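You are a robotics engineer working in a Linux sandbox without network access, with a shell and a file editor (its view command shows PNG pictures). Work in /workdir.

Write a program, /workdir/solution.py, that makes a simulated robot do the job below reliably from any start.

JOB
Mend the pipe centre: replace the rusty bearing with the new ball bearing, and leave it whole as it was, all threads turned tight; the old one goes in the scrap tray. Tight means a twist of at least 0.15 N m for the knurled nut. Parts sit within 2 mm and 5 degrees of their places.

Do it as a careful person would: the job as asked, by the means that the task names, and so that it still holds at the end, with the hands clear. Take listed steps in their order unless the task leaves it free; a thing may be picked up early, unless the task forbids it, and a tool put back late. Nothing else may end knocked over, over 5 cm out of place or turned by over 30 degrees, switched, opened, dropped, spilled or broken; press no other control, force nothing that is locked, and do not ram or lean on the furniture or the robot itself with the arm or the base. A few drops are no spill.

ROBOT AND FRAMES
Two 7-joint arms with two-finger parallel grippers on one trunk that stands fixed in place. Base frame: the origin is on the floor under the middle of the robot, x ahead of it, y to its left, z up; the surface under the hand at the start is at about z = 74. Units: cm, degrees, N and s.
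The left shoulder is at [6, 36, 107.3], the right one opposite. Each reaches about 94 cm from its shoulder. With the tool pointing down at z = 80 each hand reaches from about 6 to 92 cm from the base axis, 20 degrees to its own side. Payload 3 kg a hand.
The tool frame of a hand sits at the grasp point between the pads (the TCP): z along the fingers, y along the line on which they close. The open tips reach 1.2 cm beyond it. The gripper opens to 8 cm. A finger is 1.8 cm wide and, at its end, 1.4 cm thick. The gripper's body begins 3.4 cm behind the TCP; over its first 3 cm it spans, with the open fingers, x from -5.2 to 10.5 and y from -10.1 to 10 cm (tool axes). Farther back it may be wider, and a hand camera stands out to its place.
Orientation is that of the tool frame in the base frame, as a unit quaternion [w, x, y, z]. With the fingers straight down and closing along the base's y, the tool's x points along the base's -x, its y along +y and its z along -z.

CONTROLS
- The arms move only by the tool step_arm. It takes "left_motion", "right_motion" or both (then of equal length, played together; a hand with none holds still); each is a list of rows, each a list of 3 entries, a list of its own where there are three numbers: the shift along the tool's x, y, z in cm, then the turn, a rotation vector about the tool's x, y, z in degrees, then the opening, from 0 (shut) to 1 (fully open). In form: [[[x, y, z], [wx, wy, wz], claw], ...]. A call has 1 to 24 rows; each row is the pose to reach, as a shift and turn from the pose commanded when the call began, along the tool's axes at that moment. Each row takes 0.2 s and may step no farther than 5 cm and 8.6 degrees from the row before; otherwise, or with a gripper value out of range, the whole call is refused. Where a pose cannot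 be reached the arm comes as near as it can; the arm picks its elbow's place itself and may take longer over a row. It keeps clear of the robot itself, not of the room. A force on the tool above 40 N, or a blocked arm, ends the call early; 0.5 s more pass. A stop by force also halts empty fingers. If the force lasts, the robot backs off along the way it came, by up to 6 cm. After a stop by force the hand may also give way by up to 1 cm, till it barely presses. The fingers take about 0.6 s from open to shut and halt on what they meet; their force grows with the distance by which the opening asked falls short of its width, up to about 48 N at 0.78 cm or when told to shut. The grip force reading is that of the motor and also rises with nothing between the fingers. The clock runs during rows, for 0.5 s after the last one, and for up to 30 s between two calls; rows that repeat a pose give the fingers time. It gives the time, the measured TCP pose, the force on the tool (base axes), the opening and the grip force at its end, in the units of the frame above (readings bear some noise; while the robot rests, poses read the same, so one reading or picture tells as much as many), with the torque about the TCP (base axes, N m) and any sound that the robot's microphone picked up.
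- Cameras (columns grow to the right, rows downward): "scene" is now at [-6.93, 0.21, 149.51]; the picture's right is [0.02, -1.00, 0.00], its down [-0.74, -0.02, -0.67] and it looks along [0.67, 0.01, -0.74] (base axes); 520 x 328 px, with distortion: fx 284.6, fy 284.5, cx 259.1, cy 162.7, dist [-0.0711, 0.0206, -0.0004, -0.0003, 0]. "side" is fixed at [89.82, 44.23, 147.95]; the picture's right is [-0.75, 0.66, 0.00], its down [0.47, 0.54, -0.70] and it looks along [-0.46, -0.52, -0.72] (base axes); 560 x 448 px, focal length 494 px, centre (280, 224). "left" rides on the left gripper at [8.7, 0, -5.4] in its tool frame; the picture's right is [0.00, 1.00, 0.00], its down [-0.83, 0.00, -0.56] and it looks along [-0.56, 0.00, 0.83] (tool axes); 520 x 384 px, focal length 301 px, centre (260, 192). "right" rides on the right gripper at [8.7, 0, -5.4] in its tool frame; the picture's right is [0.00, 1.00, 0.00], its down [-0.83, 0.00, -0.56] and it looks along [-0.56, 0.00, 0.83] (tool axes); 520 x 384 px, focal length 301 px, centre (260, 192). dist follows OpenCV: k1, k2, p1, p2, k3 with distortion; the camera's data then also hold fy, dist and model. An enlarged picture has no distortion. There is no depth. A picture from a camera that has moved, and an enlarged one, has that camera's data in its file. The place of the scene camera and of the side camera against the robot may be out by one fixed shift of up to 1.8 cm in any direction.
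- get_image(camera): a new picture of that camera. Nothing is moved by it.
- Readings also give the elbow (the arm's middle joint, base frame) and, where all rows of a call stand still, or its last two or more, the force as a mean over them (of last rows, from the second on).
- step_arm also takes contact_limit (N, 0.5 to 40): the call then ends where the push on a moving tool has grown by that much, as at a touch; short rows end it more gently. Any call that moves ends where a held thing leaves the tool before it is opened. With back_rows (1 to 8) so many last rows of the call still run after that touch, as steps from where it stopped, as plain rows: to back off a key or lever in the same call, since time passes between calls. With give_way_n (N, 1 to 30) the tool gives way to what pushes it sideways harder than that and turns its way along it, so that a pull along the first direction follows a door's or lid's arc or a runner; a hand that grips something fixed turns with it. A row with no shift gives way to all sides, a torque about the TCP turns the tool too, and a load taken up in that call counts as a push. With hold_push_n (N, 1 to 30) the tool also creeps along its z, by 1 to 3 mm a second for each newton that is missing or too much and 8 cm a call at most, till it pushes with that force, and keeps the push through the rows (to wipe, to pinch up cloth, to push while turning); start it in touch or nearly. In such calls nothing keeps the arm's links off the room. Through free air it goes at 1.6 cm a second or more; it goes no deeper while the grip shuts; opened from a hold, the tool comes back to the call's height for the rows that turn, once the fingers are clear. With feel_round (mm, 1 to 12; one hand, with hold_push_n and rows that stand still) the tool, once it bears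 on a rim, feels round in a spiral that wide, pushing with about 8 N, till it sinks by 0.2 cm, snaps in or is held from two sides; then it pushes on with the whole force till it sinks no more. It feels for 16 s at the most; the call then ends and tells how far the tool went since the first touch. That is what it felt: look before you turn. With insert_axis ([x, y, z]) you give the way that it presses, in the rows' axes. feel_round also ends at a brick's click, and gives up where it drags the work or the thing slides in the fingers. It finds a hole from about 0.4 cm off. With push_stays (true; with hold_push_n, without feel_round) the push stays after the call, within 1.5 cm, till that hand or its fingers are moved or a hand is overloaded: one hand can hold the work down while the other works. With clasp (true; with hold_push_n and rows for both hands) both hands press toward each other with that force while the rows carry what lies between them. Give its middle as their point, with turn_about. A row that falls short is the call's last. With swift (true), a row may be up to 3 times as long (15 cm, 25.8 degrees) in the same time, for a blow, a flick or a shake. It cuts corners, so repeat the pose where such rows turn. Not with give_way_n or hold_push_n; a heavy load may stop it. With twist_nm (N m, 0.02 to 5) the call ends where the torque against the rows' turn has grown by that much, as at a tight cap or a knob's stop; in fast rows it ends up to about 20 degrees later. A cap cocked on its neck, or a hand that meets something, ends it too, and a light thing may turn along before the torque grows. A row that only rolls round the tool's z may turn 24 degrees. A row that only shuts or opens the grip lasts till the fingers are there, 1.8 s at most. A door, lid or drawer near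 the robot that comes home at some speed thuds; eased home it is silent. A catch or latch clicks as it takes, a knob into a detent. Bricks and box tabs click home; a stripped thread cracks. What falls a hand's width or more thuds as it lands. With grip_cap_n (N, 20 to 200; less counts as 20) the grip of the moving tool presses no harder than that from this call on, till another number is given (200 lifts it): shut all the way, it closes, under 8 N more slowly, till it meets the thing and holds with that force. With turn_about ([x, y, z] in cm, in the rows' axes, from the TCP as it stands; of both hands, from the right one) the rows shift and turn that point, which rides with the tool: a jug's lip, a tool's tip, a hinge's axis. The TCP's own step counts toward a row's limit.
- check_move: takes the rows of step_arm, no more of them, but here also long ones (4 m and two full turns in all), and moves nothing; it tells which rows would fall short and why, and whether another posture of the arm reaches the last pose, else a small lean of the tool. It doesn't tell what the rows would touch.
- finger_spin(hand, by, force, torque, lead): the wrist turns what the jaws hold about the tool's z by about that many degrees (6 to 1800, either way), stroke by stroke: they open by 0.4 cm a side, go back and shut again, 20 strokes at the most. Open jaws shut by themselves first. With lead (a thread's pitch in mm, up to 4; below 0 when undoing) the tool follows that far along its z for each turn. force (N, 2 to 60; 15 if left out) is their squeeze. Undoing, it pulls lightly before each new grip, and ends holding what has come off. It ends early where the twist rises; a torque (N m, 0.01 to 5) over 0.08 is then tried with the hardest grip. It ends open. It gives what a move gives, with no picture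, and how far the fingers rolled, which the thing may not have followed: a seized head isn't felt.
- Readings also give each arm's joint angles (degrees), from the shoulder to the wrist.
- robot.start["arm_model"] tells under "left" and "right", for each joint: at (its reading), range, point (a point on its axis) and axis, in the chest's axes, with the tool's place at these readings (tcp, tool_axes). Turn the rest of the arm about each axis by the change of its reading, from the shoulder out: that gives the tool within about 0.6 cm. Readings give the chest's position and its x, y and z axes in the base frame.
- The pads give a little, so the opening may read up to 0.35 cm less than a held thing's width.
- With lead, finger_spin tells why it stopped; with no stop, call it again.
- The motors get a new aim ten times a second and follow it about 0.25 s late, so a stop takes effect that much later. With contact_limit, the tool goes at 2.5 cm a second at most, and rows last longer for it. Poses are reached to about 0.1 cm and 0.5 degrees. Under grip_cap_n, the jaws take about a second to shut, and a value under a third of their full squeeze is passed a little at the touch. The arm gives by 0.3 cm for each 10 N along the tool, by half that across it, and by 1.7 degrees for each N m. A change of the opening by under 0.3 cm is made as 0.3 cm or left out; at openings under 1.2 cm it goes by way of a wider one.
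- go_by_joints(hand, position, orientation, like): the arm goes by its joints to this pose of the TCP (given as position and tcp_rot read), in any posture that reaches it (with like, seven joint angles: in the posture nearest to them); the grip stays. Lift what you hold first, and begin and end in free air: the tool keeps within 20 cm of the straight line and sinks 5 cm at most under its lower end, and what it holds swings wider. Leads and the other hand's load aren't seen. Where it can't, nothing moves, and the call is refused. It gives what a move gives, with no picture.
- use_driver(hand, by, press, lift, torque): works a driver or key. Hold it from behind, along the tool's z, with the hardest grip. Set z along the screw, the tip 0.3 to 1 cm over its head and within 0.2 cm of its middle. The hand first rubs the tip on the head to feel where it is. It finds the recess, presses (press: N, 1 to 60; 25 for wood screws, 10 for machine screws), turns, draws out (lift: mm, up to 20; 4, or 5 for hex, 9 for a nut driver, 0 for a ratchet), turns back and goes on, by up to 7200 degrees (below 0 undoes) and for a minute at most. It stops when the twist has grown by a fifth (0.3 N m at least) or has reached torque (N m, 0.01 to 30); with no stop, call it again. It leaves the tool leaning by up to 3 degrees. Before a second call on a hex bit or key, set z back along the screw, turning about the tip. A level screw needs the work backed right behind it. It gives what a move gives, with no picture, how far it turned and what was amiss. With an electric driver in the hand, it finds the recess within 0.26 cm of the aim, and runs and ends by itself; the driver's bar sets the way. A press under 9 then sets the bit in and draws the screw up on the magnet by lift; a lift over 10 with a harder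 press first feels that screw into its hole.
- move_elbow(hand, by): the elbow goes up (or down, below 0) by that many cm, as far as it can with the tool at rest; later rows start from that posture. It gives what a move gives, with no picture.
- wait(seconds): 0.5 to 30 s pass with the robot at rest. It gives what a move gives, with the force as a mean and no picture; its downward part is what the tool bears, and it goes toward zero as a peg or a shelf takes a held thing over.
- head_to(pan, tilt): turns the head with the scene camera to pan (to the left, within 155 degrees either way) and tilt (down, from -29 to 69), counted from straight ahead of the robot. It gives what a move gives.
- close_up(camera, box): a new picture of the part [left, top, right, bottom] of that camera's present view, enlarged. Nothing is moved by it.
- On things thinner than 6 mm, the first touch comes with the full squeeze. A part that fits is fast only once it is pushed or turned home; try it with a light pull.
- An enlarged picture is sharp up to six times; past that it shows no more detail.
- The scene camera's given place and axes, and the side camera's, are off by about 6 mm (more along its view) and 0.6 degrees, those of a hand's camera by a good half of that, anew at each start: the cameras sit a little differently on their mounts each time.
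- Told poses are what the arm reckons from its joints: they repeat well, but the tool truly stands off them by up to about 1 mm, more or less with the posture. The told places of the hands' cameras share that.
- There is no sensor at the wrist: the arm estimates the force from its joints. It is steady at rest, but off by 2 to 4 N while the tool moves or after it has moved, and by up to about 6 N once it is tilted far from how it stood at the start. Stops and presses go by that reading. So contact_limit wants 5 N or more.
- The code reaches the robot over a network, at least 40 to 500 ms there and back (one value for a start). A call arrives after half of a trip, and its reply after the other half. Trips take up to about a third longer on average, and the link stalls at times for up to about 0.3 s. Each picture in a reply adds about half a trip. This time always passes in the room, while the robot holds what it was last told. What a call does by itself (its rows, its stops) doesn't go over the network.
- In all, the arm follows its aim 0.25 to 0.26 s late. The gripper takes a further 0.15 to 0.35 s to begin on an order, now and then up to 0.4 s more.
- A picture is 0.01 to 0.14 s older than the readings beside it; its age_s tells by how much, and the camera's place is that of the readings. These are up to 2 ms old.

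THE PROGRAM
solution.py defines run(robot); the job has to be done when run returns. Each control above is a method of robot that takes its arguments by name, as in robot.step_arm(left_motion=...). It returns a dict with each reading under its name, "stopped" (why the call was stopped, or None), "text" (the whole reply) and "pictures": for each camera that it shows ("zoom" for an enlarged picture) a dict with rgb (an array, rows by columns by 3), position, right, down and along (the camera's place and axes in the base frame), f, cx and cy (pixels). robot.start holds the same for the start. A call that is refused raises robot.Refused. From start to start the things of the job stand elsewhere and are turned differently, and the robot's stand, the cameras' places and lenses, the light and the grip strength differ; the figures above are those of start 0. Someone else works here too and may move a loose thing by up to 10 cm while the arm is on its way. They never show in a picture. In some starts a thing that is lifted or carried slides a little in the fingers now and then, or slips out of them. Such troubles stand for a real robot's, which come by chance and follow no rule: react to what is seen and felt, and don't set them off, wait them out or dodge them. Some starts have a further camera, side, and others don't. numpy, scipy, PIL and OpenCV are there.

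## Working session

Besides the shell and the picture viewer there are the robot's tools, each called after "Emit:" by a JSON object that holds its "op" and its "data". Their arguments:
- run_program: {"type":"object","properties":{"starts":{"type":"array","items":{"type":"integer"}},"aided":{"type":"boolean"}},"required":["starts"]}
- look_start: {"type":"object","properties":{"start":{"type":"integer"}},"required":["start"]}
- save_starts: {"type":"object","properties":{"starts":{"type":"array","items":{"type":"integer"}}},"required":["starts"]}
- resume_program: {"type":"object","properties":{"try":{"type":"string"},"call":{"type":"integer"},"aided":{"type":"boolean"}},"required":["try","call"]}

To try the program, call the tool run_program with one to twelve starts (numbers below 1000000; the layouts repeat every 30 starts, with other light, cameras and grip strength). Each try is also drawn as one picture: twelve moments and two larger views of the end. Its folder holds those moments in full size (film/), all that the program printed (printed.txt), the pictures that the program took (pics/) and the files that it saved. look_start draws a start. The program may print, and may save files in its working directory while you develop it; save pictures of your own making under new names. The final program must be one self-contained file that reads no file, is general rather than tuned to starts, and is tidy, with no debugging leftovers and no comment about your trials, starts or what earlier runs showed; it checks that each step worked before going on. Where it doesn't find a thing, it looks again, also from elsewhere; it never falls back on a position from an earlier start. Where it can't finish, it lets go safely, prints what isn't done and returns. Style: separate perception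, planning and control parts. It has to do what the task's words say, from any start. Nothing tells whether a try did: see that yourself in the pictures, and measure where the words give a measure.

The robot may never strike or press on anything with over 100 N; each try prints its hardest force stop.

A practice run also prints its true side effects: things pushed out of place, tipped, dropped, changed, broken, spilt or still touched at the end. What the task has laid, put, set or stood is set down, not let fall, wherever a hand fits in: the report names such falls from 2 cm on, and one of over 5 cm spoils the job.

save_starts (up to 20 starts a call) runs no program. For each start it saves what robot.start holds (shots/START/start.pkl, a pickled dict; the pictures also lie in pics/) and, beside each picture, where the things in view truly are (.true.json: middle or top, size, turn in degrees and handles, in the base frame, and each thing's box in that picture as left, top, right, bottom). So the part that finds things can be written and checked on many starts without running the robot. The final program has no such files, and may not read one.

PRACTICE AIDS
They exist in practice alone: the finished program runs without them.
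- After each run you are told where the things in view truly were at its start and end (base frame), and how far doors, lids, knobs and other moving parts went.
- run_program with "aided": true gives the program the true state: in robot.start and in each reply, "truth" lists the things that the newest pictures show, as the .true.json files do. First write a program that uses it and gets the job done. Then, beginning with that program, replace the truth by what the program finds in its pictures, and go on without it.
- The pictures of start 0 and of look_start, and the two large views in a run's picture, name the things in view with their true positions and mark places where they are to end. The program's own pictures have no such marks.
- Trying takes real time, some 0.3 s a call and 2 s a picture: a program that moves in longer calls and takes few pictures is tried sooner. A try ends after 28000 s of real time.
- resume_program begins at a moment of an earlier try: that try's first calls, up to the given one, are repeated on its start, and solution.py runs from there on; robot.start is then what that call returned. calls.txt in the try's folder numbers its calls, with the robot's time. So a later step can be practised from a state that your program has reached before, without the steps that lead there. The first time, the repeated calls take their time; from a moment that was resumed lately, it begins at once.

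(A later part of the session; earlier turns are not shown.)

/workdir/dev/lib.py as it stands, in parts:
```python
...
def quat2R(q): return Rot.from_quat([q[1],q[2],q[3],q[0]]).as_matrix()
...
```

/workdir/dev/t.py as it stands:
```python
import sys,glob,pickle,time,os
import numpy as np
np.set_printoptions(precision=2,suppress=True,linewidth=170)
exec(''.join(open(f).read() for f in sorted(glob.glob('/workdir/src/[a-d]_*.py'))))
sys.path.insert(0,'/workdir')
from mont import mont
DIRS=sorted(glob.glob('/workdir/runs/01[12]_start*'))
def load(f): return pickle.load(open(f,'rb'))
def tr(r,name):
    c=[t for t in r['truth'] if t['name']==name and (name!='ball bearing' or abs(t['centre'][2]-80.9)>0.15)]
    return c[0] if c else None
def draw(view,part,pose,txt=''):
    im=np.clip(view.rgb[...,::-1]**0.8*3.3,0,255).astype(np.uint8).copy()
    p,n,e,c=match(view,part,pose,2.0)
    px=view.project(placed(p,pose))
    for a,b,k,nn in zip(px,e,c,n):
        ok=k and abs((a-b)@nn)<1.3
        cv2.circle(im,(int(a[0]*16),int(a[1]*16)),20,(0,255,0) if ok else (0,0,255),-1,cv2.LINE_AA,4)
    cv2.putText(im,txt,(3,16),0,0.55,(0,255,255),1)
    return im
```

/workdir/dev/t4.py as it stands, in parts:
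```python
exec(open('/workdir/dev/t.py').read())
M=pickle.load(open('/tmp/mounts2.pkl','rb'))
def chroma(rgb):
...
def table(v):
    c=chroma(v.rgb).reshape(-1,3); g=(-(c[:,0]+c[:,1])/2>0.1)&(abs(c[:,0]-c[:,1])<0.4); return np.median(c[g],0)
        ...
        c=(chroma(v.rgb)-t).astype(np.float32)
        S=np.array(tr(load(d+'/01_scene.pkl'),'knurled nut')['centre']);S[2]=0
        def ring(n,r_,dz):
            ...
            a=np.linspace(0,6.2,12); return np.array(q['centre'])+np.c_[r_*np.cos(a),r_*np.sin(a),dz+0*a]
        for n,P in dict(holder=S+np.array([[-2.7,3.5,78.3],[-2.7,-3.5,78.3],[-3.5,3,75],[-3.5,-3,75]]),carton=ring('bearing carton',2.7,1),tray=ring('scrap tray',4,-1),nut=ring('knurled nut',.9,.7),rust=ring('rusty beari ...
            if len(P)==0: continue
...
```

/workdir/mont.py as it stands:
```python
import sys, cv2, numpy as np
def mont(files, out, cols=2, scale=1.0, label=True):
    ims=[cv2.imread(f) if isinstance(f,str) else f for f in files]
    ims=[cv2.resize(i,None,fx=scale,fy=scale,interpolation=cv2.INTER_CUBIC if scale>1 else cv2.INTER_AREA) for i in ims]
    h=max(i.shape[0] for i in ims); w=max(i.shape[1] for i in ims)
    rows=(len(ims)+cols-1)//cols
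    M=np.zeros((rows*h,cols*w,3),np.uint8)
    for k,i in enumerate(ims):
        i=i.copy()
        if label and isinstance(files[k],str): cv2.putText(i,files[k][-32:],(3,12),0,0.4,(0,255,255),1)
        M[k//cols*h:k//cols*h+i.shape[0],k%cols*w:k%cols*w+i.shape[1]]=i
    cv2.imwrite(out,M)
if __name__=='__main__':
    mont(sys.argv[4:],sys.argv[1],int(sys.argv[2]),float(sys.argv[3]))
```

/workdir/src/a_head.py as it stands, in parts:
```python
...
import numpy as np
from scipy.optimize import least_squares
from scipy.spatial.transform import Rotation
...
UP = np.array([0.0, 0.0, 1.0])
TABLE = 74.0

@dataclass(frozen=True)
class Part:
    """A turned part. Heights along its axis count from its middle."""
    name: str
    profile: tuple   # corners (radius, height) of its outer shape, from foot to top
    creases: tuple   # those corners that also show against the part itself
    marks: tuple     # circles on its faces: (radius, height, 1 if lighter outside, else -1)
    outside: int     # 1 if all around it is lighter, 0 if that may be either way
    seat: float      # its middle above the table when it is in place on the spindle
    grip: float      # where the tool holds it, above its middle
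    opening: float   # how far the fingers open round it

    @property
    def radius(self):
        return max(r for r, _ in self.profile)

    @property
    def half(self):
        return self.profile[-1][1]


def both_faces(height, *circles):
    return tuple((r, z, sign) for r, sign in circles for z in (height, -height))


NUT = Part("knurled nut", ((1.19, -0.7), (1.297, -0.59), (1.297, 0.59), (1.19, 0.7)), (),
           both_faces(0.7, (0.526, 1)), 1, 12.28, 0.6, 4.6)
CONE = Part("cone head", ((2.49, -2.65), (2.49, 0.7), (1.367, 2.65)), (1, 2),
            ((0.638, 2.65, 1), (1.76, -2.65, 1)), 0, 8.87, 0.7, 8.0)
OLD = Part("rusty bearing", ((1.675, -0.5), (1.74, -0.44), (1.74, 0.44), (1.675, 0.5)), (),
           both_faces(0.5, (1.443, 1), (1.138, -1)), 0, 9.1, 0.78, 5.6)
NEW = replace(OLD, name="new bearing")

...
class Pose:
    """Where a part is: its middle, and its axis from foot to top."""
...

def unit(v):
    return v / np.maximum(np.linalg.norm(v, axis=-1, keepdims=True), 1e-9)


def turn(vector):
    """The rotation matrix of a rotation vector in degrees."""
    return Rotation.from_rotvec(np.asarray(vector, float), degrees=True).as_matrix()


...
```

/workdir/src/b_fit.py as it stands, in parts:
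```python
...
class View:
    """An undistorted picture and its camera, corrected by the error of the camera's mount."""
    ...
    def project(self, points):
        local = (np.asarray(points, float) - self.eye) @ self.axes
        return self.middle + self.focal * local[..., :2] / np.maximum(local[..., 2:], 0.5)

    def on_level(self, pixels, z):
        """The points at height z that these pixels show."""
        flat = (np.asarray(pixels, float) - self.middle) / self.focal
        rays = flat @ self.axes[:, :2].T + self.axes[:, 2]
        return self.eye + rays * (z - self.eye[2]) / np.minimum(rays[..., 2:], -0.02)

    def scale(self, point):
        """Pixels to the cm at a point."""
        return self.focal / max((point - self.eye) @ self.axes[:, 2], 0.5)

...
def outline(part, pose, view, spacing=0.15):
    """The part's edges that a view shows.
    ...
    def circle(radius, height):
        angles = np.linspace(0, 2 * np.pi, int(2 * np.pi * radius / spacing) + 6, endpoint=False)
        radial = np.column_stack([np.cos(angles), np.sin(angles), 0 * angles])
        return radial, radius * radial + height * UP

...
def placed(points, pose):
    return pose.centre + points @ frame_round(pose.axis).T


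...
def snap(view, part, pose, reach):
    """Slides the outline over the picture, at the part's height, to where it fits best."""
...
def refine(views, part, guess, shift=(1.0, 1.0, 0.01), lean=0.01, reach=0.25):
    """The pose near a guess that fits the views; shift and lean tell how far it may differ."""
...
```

View /tmp/m.png

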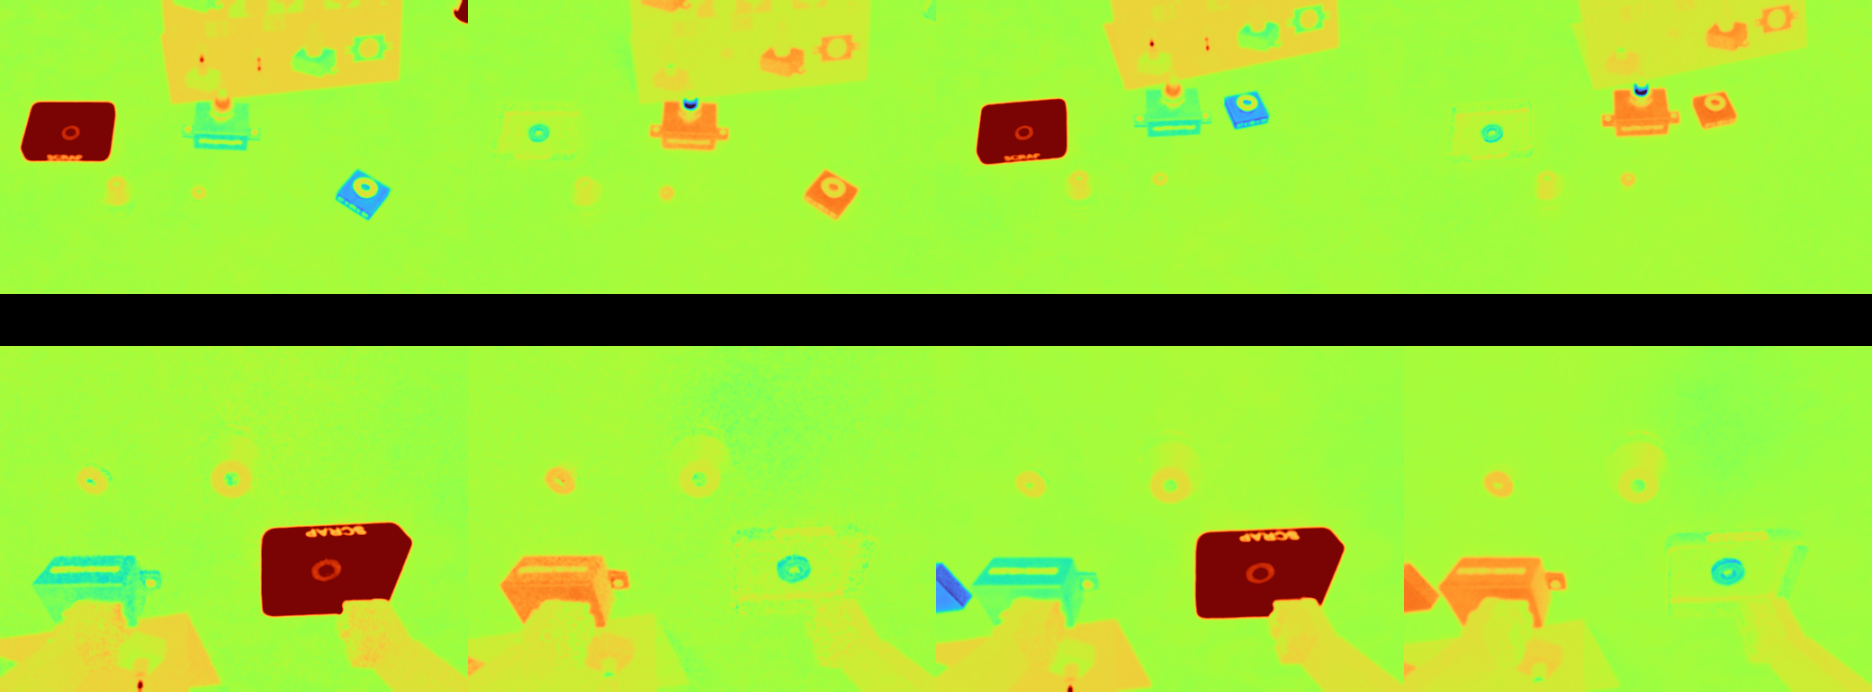

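```bash
cd /workdir; python3 - <<'E'
s=open('src/a_head.py').read()
s=s.replace("""    outside: int     # 1 if all around it is lighter, 0 if that may be either way
""","""    outside: int     # 1 if all around it is lighter, 0 if that may be either way
    colour: str
""")
s=s.replace('1, 12.28, 0.6, 4.6)','1, "grey", 12.28, 0.65, 4.6)').replace('0, 8.87, 0.7, 8.0)','0, "grey", 8.87, 0.7, 8.0)').replace('0, 9.1, 0.78, 5.6)','0, "rust", 9.1, 0.78, 5.6)').replace('name="new bearing")','name="new bearing", colour="grey")')
s=s.replace('''def unit(v):''','''@dataclass
class Box:
    """The holder, the tray or the carton, standing on the table."""
    colour: str
    size: tuple
    floor: float     # how high above the table a part lies on it or in it
    centre: np.ndarray = None
    yaw: float = 0.0

    def points(self, local):
        """Places given from the middle of the box's foot, in the base frame."""
        return np.asarray(local, float) @ turn(self.yaw * UP).T + [*self.centre, TABLE]

    def corners(self):
        return self.points(np.array([[x, y, z] for x in (-0.5, 0.5) for y in (-0.5, 0.5)
                                     for z in (0, 1)]) * self.size)

    def distance(self, place):
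        """How far a place lies outside the box's footprint; below 0 inside it."""
        local = (np.asarray(place)[..., :2] - self.centre) @ turn(self.yaw * UP)[:2, :2]
        return np.max(np.abs(local) - np.array(self.size[:2]) / 2, axis=-1)


HOLDER = Box("navy", (7.0, 9.0, 4.3), 4.3)
TRAY = Box("red", (11.0, 14.0, 2.8), 0.4)
CARTON = Box("azure", (6.0, 6.0, 2.0), 2.0)


def unit(v):''')
s=s.replace("from scipy.optimize import least_squares","from scipy.optimize import least_squares, minimize")
open('src/a_head.py','w').write(s)
E
cat > src/c_scene.py <<'E'
# ---------------------------------------------------------------------------
# Perception: colours, boxes and the search for parts
# ---------------------------------------------------------------------------

# Logarithms of red and of blue over green, less those of the table's mat.
COLOURS = {"mat": (0.0, 0.0), "grey": (0.14, 0.15), "navy": (-0.14, 0.33), "azure": (-0.43, 0.38),
           "red": (1.13, 0.04), "rust": (0.6, -0.16), "brass": (0.3, -0.6)}


def tones(view):
    """For each pixel: red over green, blue over green and brightness, as logarithms."""
    logs = np.log(view.rgb + 4)
    return np.dstack([logs[..., 0] - logs[..., 1], logs[..., 2] - logs[..., 1], logs.mean(axis=2)])


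def mat_tone(view):
    """The tone of the table's mat, in a view that it fills for the most part."""
    pixels = tones(view)[::3, ::3].reshape(-1, 3)
    tone = np.median(pixels[pixels[:, :2].sum(axis=1) < np.percentile(pixels[:, :2].sum(axis=1), 60)], axis=0)
    return np.median(pixels[np.linalg.norm(pixels[:, :2] - tone[:2], axis=1) < 0.08], axis=0)


def colour_masks(view, mat):
    """Sorts the pixels by colour. Light grey ones also count as white."""
    relative = tones(view) - mat
    nearest = np.argmin([np.linalg.norm(relative[..., :2] - c, axis=2) for c in COLOURS.values()], axis=0)
    masks = {name: (nearest == index).astype(np.uint8) for index, name in enumerate(COLOURS)}
    masks["white"] = masks["grey"] & (relative[..., 2] > 0.2)
    return masks


def opened(mask, size):
    return cv2.morphologyEx(mask, cv2.MORPH_OPEN, np.ones((size, size), np.uint8))


def patches(mask):
    """The pixels of each patch in a mask, the largest patch first."""
    count, labels, stats, _ = cv2.connectedComponentsWithStats(mask)
    order = 1 + np.argsort(-stats[1:count, cv2.CC_STAT_AREA])
    return [np.argwhere(labels == label)[:, ::-1] for label in order[:8]]


def silhouette(view, points):
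    mask = np.zeros(view.rgb.shape[:2], np.uint8)
    hull = cv2.convexHull(np.round(16 * np.clip(view.project(points), -3000, 3000)).astype(np.int32))
    return cv2.fillConvexPoly(mask, hull, 1, shift=4)


def ground_outline(view, pixels):
    """The outline on the table that lies under or behind these pixels."""
    return cv2.convexHull(view.on_level(pixels, TABLE)[:, :2].astype(np.float32))[:, 0]


def depth_in(polygon, place):
    """How far a place lies inside a polygon; below 0 outside it."""
    return cv2.pointPolygonTest(polygon, (float(place[0]), float(place[1])), True)


def find_box(view, masks, box, allowed):
    """The box's place and turn, from the patch of its colour that it explains best."""
    best, best_share = None, 0.5
    for pixels in patches(opened(masks[box.colour], 3))[:5]:
        middle = view.on_level(pixels.mean(axis=0), TABLE + 0.6 * box.size[2])
        if len(pixels) < 0.25 * box.size[0] * box.size[1] * view.scale(middle) ** 2 or not allowed(middle):
            continue
        patch = np.zeros(view.rgb.shape[:2], np.uint8)
        patch[pixels[:, 1], pixels[:, 0]] = 1
        gain = patch.astype(np.float32) - masks["mat"]

        def moved(step):
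            return replace(box, centre=middle[:2] + step[:2], yaw=10 * step[2])

        def loss(step):
            return -cv2.sumElems(gain * silhouette(view, moved(step).corners()))[0] / len(pixels)

        start = min((np.array([0, 0, yaw / 10]) for yaw in range(-90, 90, 15)), key=loss)
        result = minimize(loss, start, method="Nelder-Mead", options={
            "initial_simplex": start + np.vstack([np.zeros(3), np.eye(3)]), "xatol": 0.05, "maxfev": 120})
        if -result.fun > best_share:
            best, best_share = moved(result.x), -result.fun
    return best


def resting_poses(part, place, floor, lying):
    """The part at a place, standing on a floor and, if asked, lying on its side every way."""
    poses = [Pose(np.array([*place[:2], floor + part.half]))]
    headings = range(0, 360 if part is CONE else 180, 20) if lying else ()
    return poses + [Pose(np.array([*place[:2], floor + part.radius]), turn(heading * UP)[:, 0])
                    for heading in headings]


def colour_share(view, masks, part, pose):
    """How much of the part's picture has the part's colour."""
    points = outline(part, pose, view)[0]
    inside = silhouette(view, placed(points, pose)) > 0 if len(points) > 2 else []
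    return float(masks[part.colour][inside].mean()) if np.any(inside) else 0.0


def recognise(view, masks, part, guesses, reach, count=3):
    """The part's pose in a close view, freely fitted from the best of some guesses, or None."""
    snapped = sorted((snap(view, part, guess, reach) for guess in guesses), key=lambda p: -p.quality)
    fits = [refine([view], part, pose, (0.5, 0.5, 0.3), 8.0, 0.3) for pose in snapped[:count]]
    fits = [pose for pose in fits if pose.quality > 0.45 and colour_share(view, masks, part, pose) > 0.2]
    return max(fits, key=lambda pose: pose.quality, default=None)


def spot(view, masks, part, floors):
    """Likely poses of the part in a wide view, the best first.

    floors(place) gives the heights of the surfaces on which a part could rest there.
    """
    seeds = np.argwhere(opened(masks[part.colour], 2))[::3, ::-1]
    levels = {TABLE + box.floor for box in (HOLDER, TRAY, CARTON)} | {TABLE}
    found = []
    for level in levels:
        places = view.on_level(seeds, level + 2 * part.half)
        cells, counts = np.unique(np.round(places[:, :2] / 2.5), axis=0, return_counts=True)
        for place in 2.5 * cells[counts > 2]:
            if level in floors(place):
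                poses = resting_poses(part, view.on_level(view.project([*place, level + 2 * part.half]),
                                                          level + 2 * part.half), level, True)
                found += [snap(view, part, pose, 1.3 + 0.3 * part.radius) for pose in poses[:1] + poses[1::2]]
    best = []
    for pose in sorted(found, key=lambda pose: -pose.quality)[:40]:
        apart = all(np.linalg.norm(pose.centre[:2] - other.centre[:2]) > 3 for other in best)
        if apart and pose.quality > 0.25 and colour_share(view, masks, part, pose) > 0.2:
            best.append(pose)
    return best


E
cat > dev/t5.py <<'E'
exec(open('/workdir/dev/t.py').read())
M=pickle.load(open('/tmp/mounts2.pkl','rb'))
ims=[]
for d in DIRS:
    r=load(d+'/01_scene.pkl'); v=View(r['zoom']); mat=mat_tone(v); m=colour_masks(v,mat); t0=time.time()
    leaf=ground_outline(v,patches(opened(m['white'],3))[0])
    S=np.array(tr(r,'knurled nut')['centre'])
    out=d[-8:]+str(mat)
    for box,n in((HOLDER,'knurled nut'),(TRAY,'scrap tray'),(CARTON,'bearing carton')):
        b=find_box(v,m,box,lambda p:depth_in(leaf,p)<0); t=tr(r,n)
        out+=f" {b.centre-t['centre'][:2]} {(b.yaw-(t['yaw']+90 if box is not HOLDER else 0)+45)%90-45:.0f}" if b else ' None'
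    r=load(d+'/08_right_high.pkl'); p=dict(r['full']); p['rgb']=p['rgb'][:272]; v=View(p,M[d,'right']); mat=mat_tone(v); m=colour_masks(v,mat)
    b=find_box(v,m,HOLDER,lambda p:np.linalg.norm(p[:2]-S[:2])<7)
    out+=f" hand {b.centre-S[:2]} {b.yaw:.0f} leaf {-depth_in(leaf,S):.1f} {time.time()-t0:.1f}s"
    print(out)
    im=v.rgb[...,::-1].astype(np.uint8).copy(); c=v.project(b.corners())
    for q in c: cv2.circle(im,(int(q[0]),int(q[1])),1,(0,255,255),-1)
    ims.append(cv2.resize(im[20:180,170:350],None,fx=2.5,fy=2.5))
mont(ims[:4],'/tmp/m.png',4,1)
E
python3 dev/t5.py
```

```text
Traceback (most recent call last):
  File "/workdir/dev/t5.py", line 11, in <module>
    out+=f" {b.centre-t['centre'][:2]} {(b.yaw-(t['yaw']+90 if box is not HOLDER else 0)+45)%90-45:.0f}" if b else ' None'
                      ~^^^^^^^^^^
TypeError: 'NoneType' object is not subscriptable
```

View /tmp/m.png

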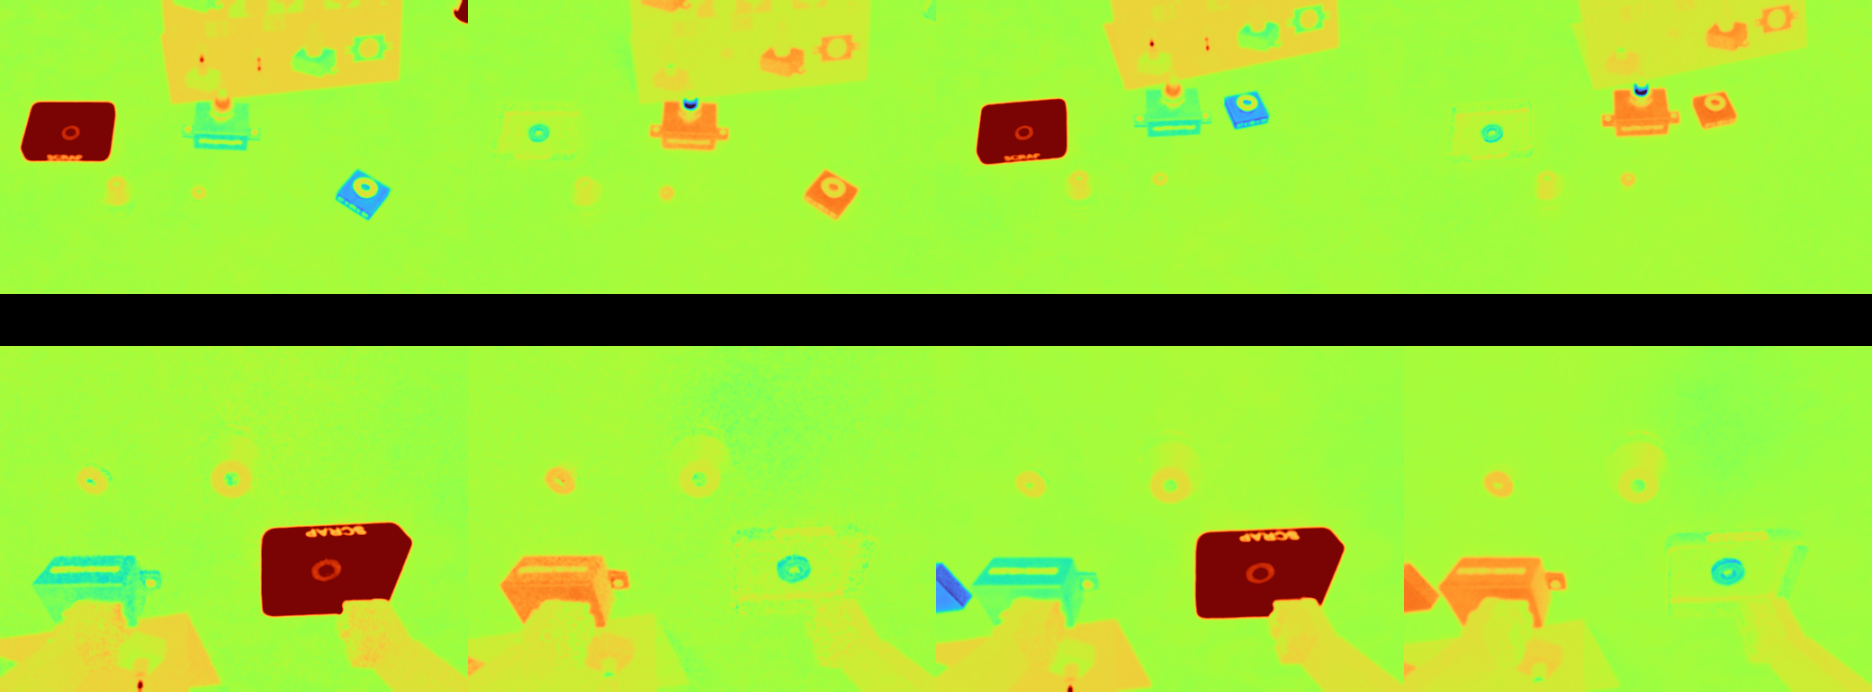

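```bash
cd /workdir; python3 - <<'E'
s=open('dev/t5.py').read()
s=s.replace("t=tr(r,n)","t=next(filter(None,(tr(load(f),n) for f in sorted(glob.glob(d+'/*.pkl')))))")
open('dev/t5.py','w').write(s)
E
rm /tmp/m.png; python3 dev/t5.py
```

```text
1_start1[-0.14 -0.17  4.77] [-0.4  -0.48] -0 [-0.48 -0.58] 0 [-0.63 -0.54] -2 hand [ 0.09 -0.02] 1 leaf 6.4 0.1s
_start13[-0.19 -0.15  4.81] [ 1.97 -0.64] -1 [ 2.11 -0.46] 0 [ 1.67 -0.84] 1 hand [0.03 0.04] -0 leaf 15.9 0.1s
1_start2[-0.21 -0.1   4.68] [0.26 0.02] -0 [ 0.37 -0.09] -0 [0.18 0.19] -0 hand [0.02 0.1 ] -0 leaf 12.4 0.1s
_start10[-0.21 -0.14  4.78] [0.04 2.14] -0 [0.05 2.03] 2 [0.1  2.45] 3 hand [ 0.18 -0.09] -0 leaf 8.6 0.1s
_start11[-0.18 -0.17  4.7 ] [0.73 0.71] -1 [0.9  1.23] 1 [0.48 0.38] 1 hand [ 0.09 -0.05] -0 leaf 18.8 0.1s
_start12[-0.14 -0.22  4.73] [ 0.06 -0.08] -2 [ 0.12 -0.08] 1 [ 0.18 -0.04] 2 hand [ 0.12 -0.02] -0 leaf 18.6 0.1s
_start14[-0.15 -0.19  4.63] [0.67 2.02] -2 [1.12 2.13] -1 [0.31 2.19] -1 hand [ 0.05 -0.08] -0 leaf 21.2 0.1s
2_start3[-0.19 -0.16  4.93] [ 1.92 -1.23] -1 [ 2.11 -1.03] -1 [ 1.55 -1.16] -1 hand [ 0.06 -0.03] -0 leaf 23.0 0.1s
_start31[-0.15 -0.24  4.76] [-0.21  1.03] -0 [-0.17  0.93] -0 [-0.4  1.1] 0 hand [ 0.05 -0.04] 1 leaf 6.8 0.1s
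2_start4[-0.16 -0.19  4.62] [ 3.14 -0.67] 0 [ 2.94 -0.71] 1 [ 3.17 -0.7 ] -0 hand [-0.01 -0.05] -0 leaf 12.3 0.1s
2_start5[-0.09 -0.2   4.68] [-0.8   0.46] -0 [-0.64  0.38] 0 [-0.93  0.35] 0 hand [ 0.08 -0.01] 1 leaf 16.2 0.1s
2_start6[-0.15 -0.18  4.78] [-0.09 -1.37] 0 [-0.18 -1.42] 1 [-0.19 -1.46] 0 hand [-0.05  0.14] -1 leaf 15.5 0.1s
2_start7[-0.21 -0.12  4.75] [ 0.5  -0.85] -1 [ 0.77 -0.61] -1 [ 0.1  -0.59] -0 hand [0.   0.09] 0 leaf 19.8 0.1s
2_start8[-0.14 -0.17  4.73] [0.64 0.33] -1 [0.84 0.59] -0 [0.33 0.21] -2 hand [ 0.06 -0.02] 0 leaf 19.4 0.1s
2_start9[-0.18 -0.13  4.72] [-0.03  0.77] -1 [-0.01  0.72] 0 [-0.22  0.84] 1 hand [ 0.08 -0.08] -1 leaf 12.4 0.1s
```

```bash
cd /workdir; cat > dev/t6.py <<'E'
exec(open('/workdir/dev/t.py').read())
import lib
ims=[]
for n in range(15):
    s=load(f'shots/{n}/start.pkl')
    if 'side' not in s['pictures']: continue
    for cam in('side','scene'):
      for side in('left','right'):
        p=s['pictures'][cam]; R=lib.quat2R(s[side+'_tcp_rot']); c=np.array(s[side+'_position'])
        u=lib.project(p,c+R@[2,0,-7]); H,W=p['rgb'].shape[:2]
        if not(90<u[0]<W-90 and 60<u[1]<H-60): continue
        im=cv2.resize(p['rgb'][...,::-1],None,fx=3,fy=3,interpolation=cv2.INTER_CUBIC)
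        for z,col in((-3.4,(0,255,0)),(-6.4,(0,0,255))):
            q=lib.project(p,c+np.array([[-5.2,-10,z],[10.5,-10,z],[10.5,10,z],[-5.2,10,z]])@R.T)*3+1
            cv2.polylines(im,[q.astype(np.int32)],True,col,1)
        im=cv2.getRectSubPix(im,(620,560),(float(u[0]*3),float(u[1]*3))); ims.append(im)
print(len(ims)); mont(ims[:6],'/tmp/m.png',3,1)
E
cd dev; sed -i "s#f'shots/#f'/workdir/shots/#" t6.py; python3 t6.py; grep -A1 -E "^\[at\]" ../runs/011_start1/printed.txt | tail -6 | cut -c1-200; grep -c . ../runs/011_start1/calls.txt
```

```text
31
--
[at] t=330.0 p=[60.9  12.57 76.98] rv=[  0.25  -0.51 -89.84] w=5.59 g=0.1 F=[-0.5 -0.8 -1.7] T=[ 0.1   0.07 -0.09] 
      ['stops so far: 1, the hardest at 40 N', "stopped in row 5 (left hand): the force on the tool changed by as much as was asked; the commanded pose now lies on the row's line, as far along as the 
--
[at] t=347.0 p=[60.87 12.52 76.34] rv=[  0.25  -0.51 -90.32] w=5.64 g=0.1 F=[-0.6 -0.4 -2.2] T=[ 0.03 -0.09 -0.02] 
      ['stops so far: 1, the hardest at 40 N', "stopped in row 6 (left hand): the force on the tool changed by as much as was asked; the commanded pose now lies on the row's line, as far along as the 
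155
```

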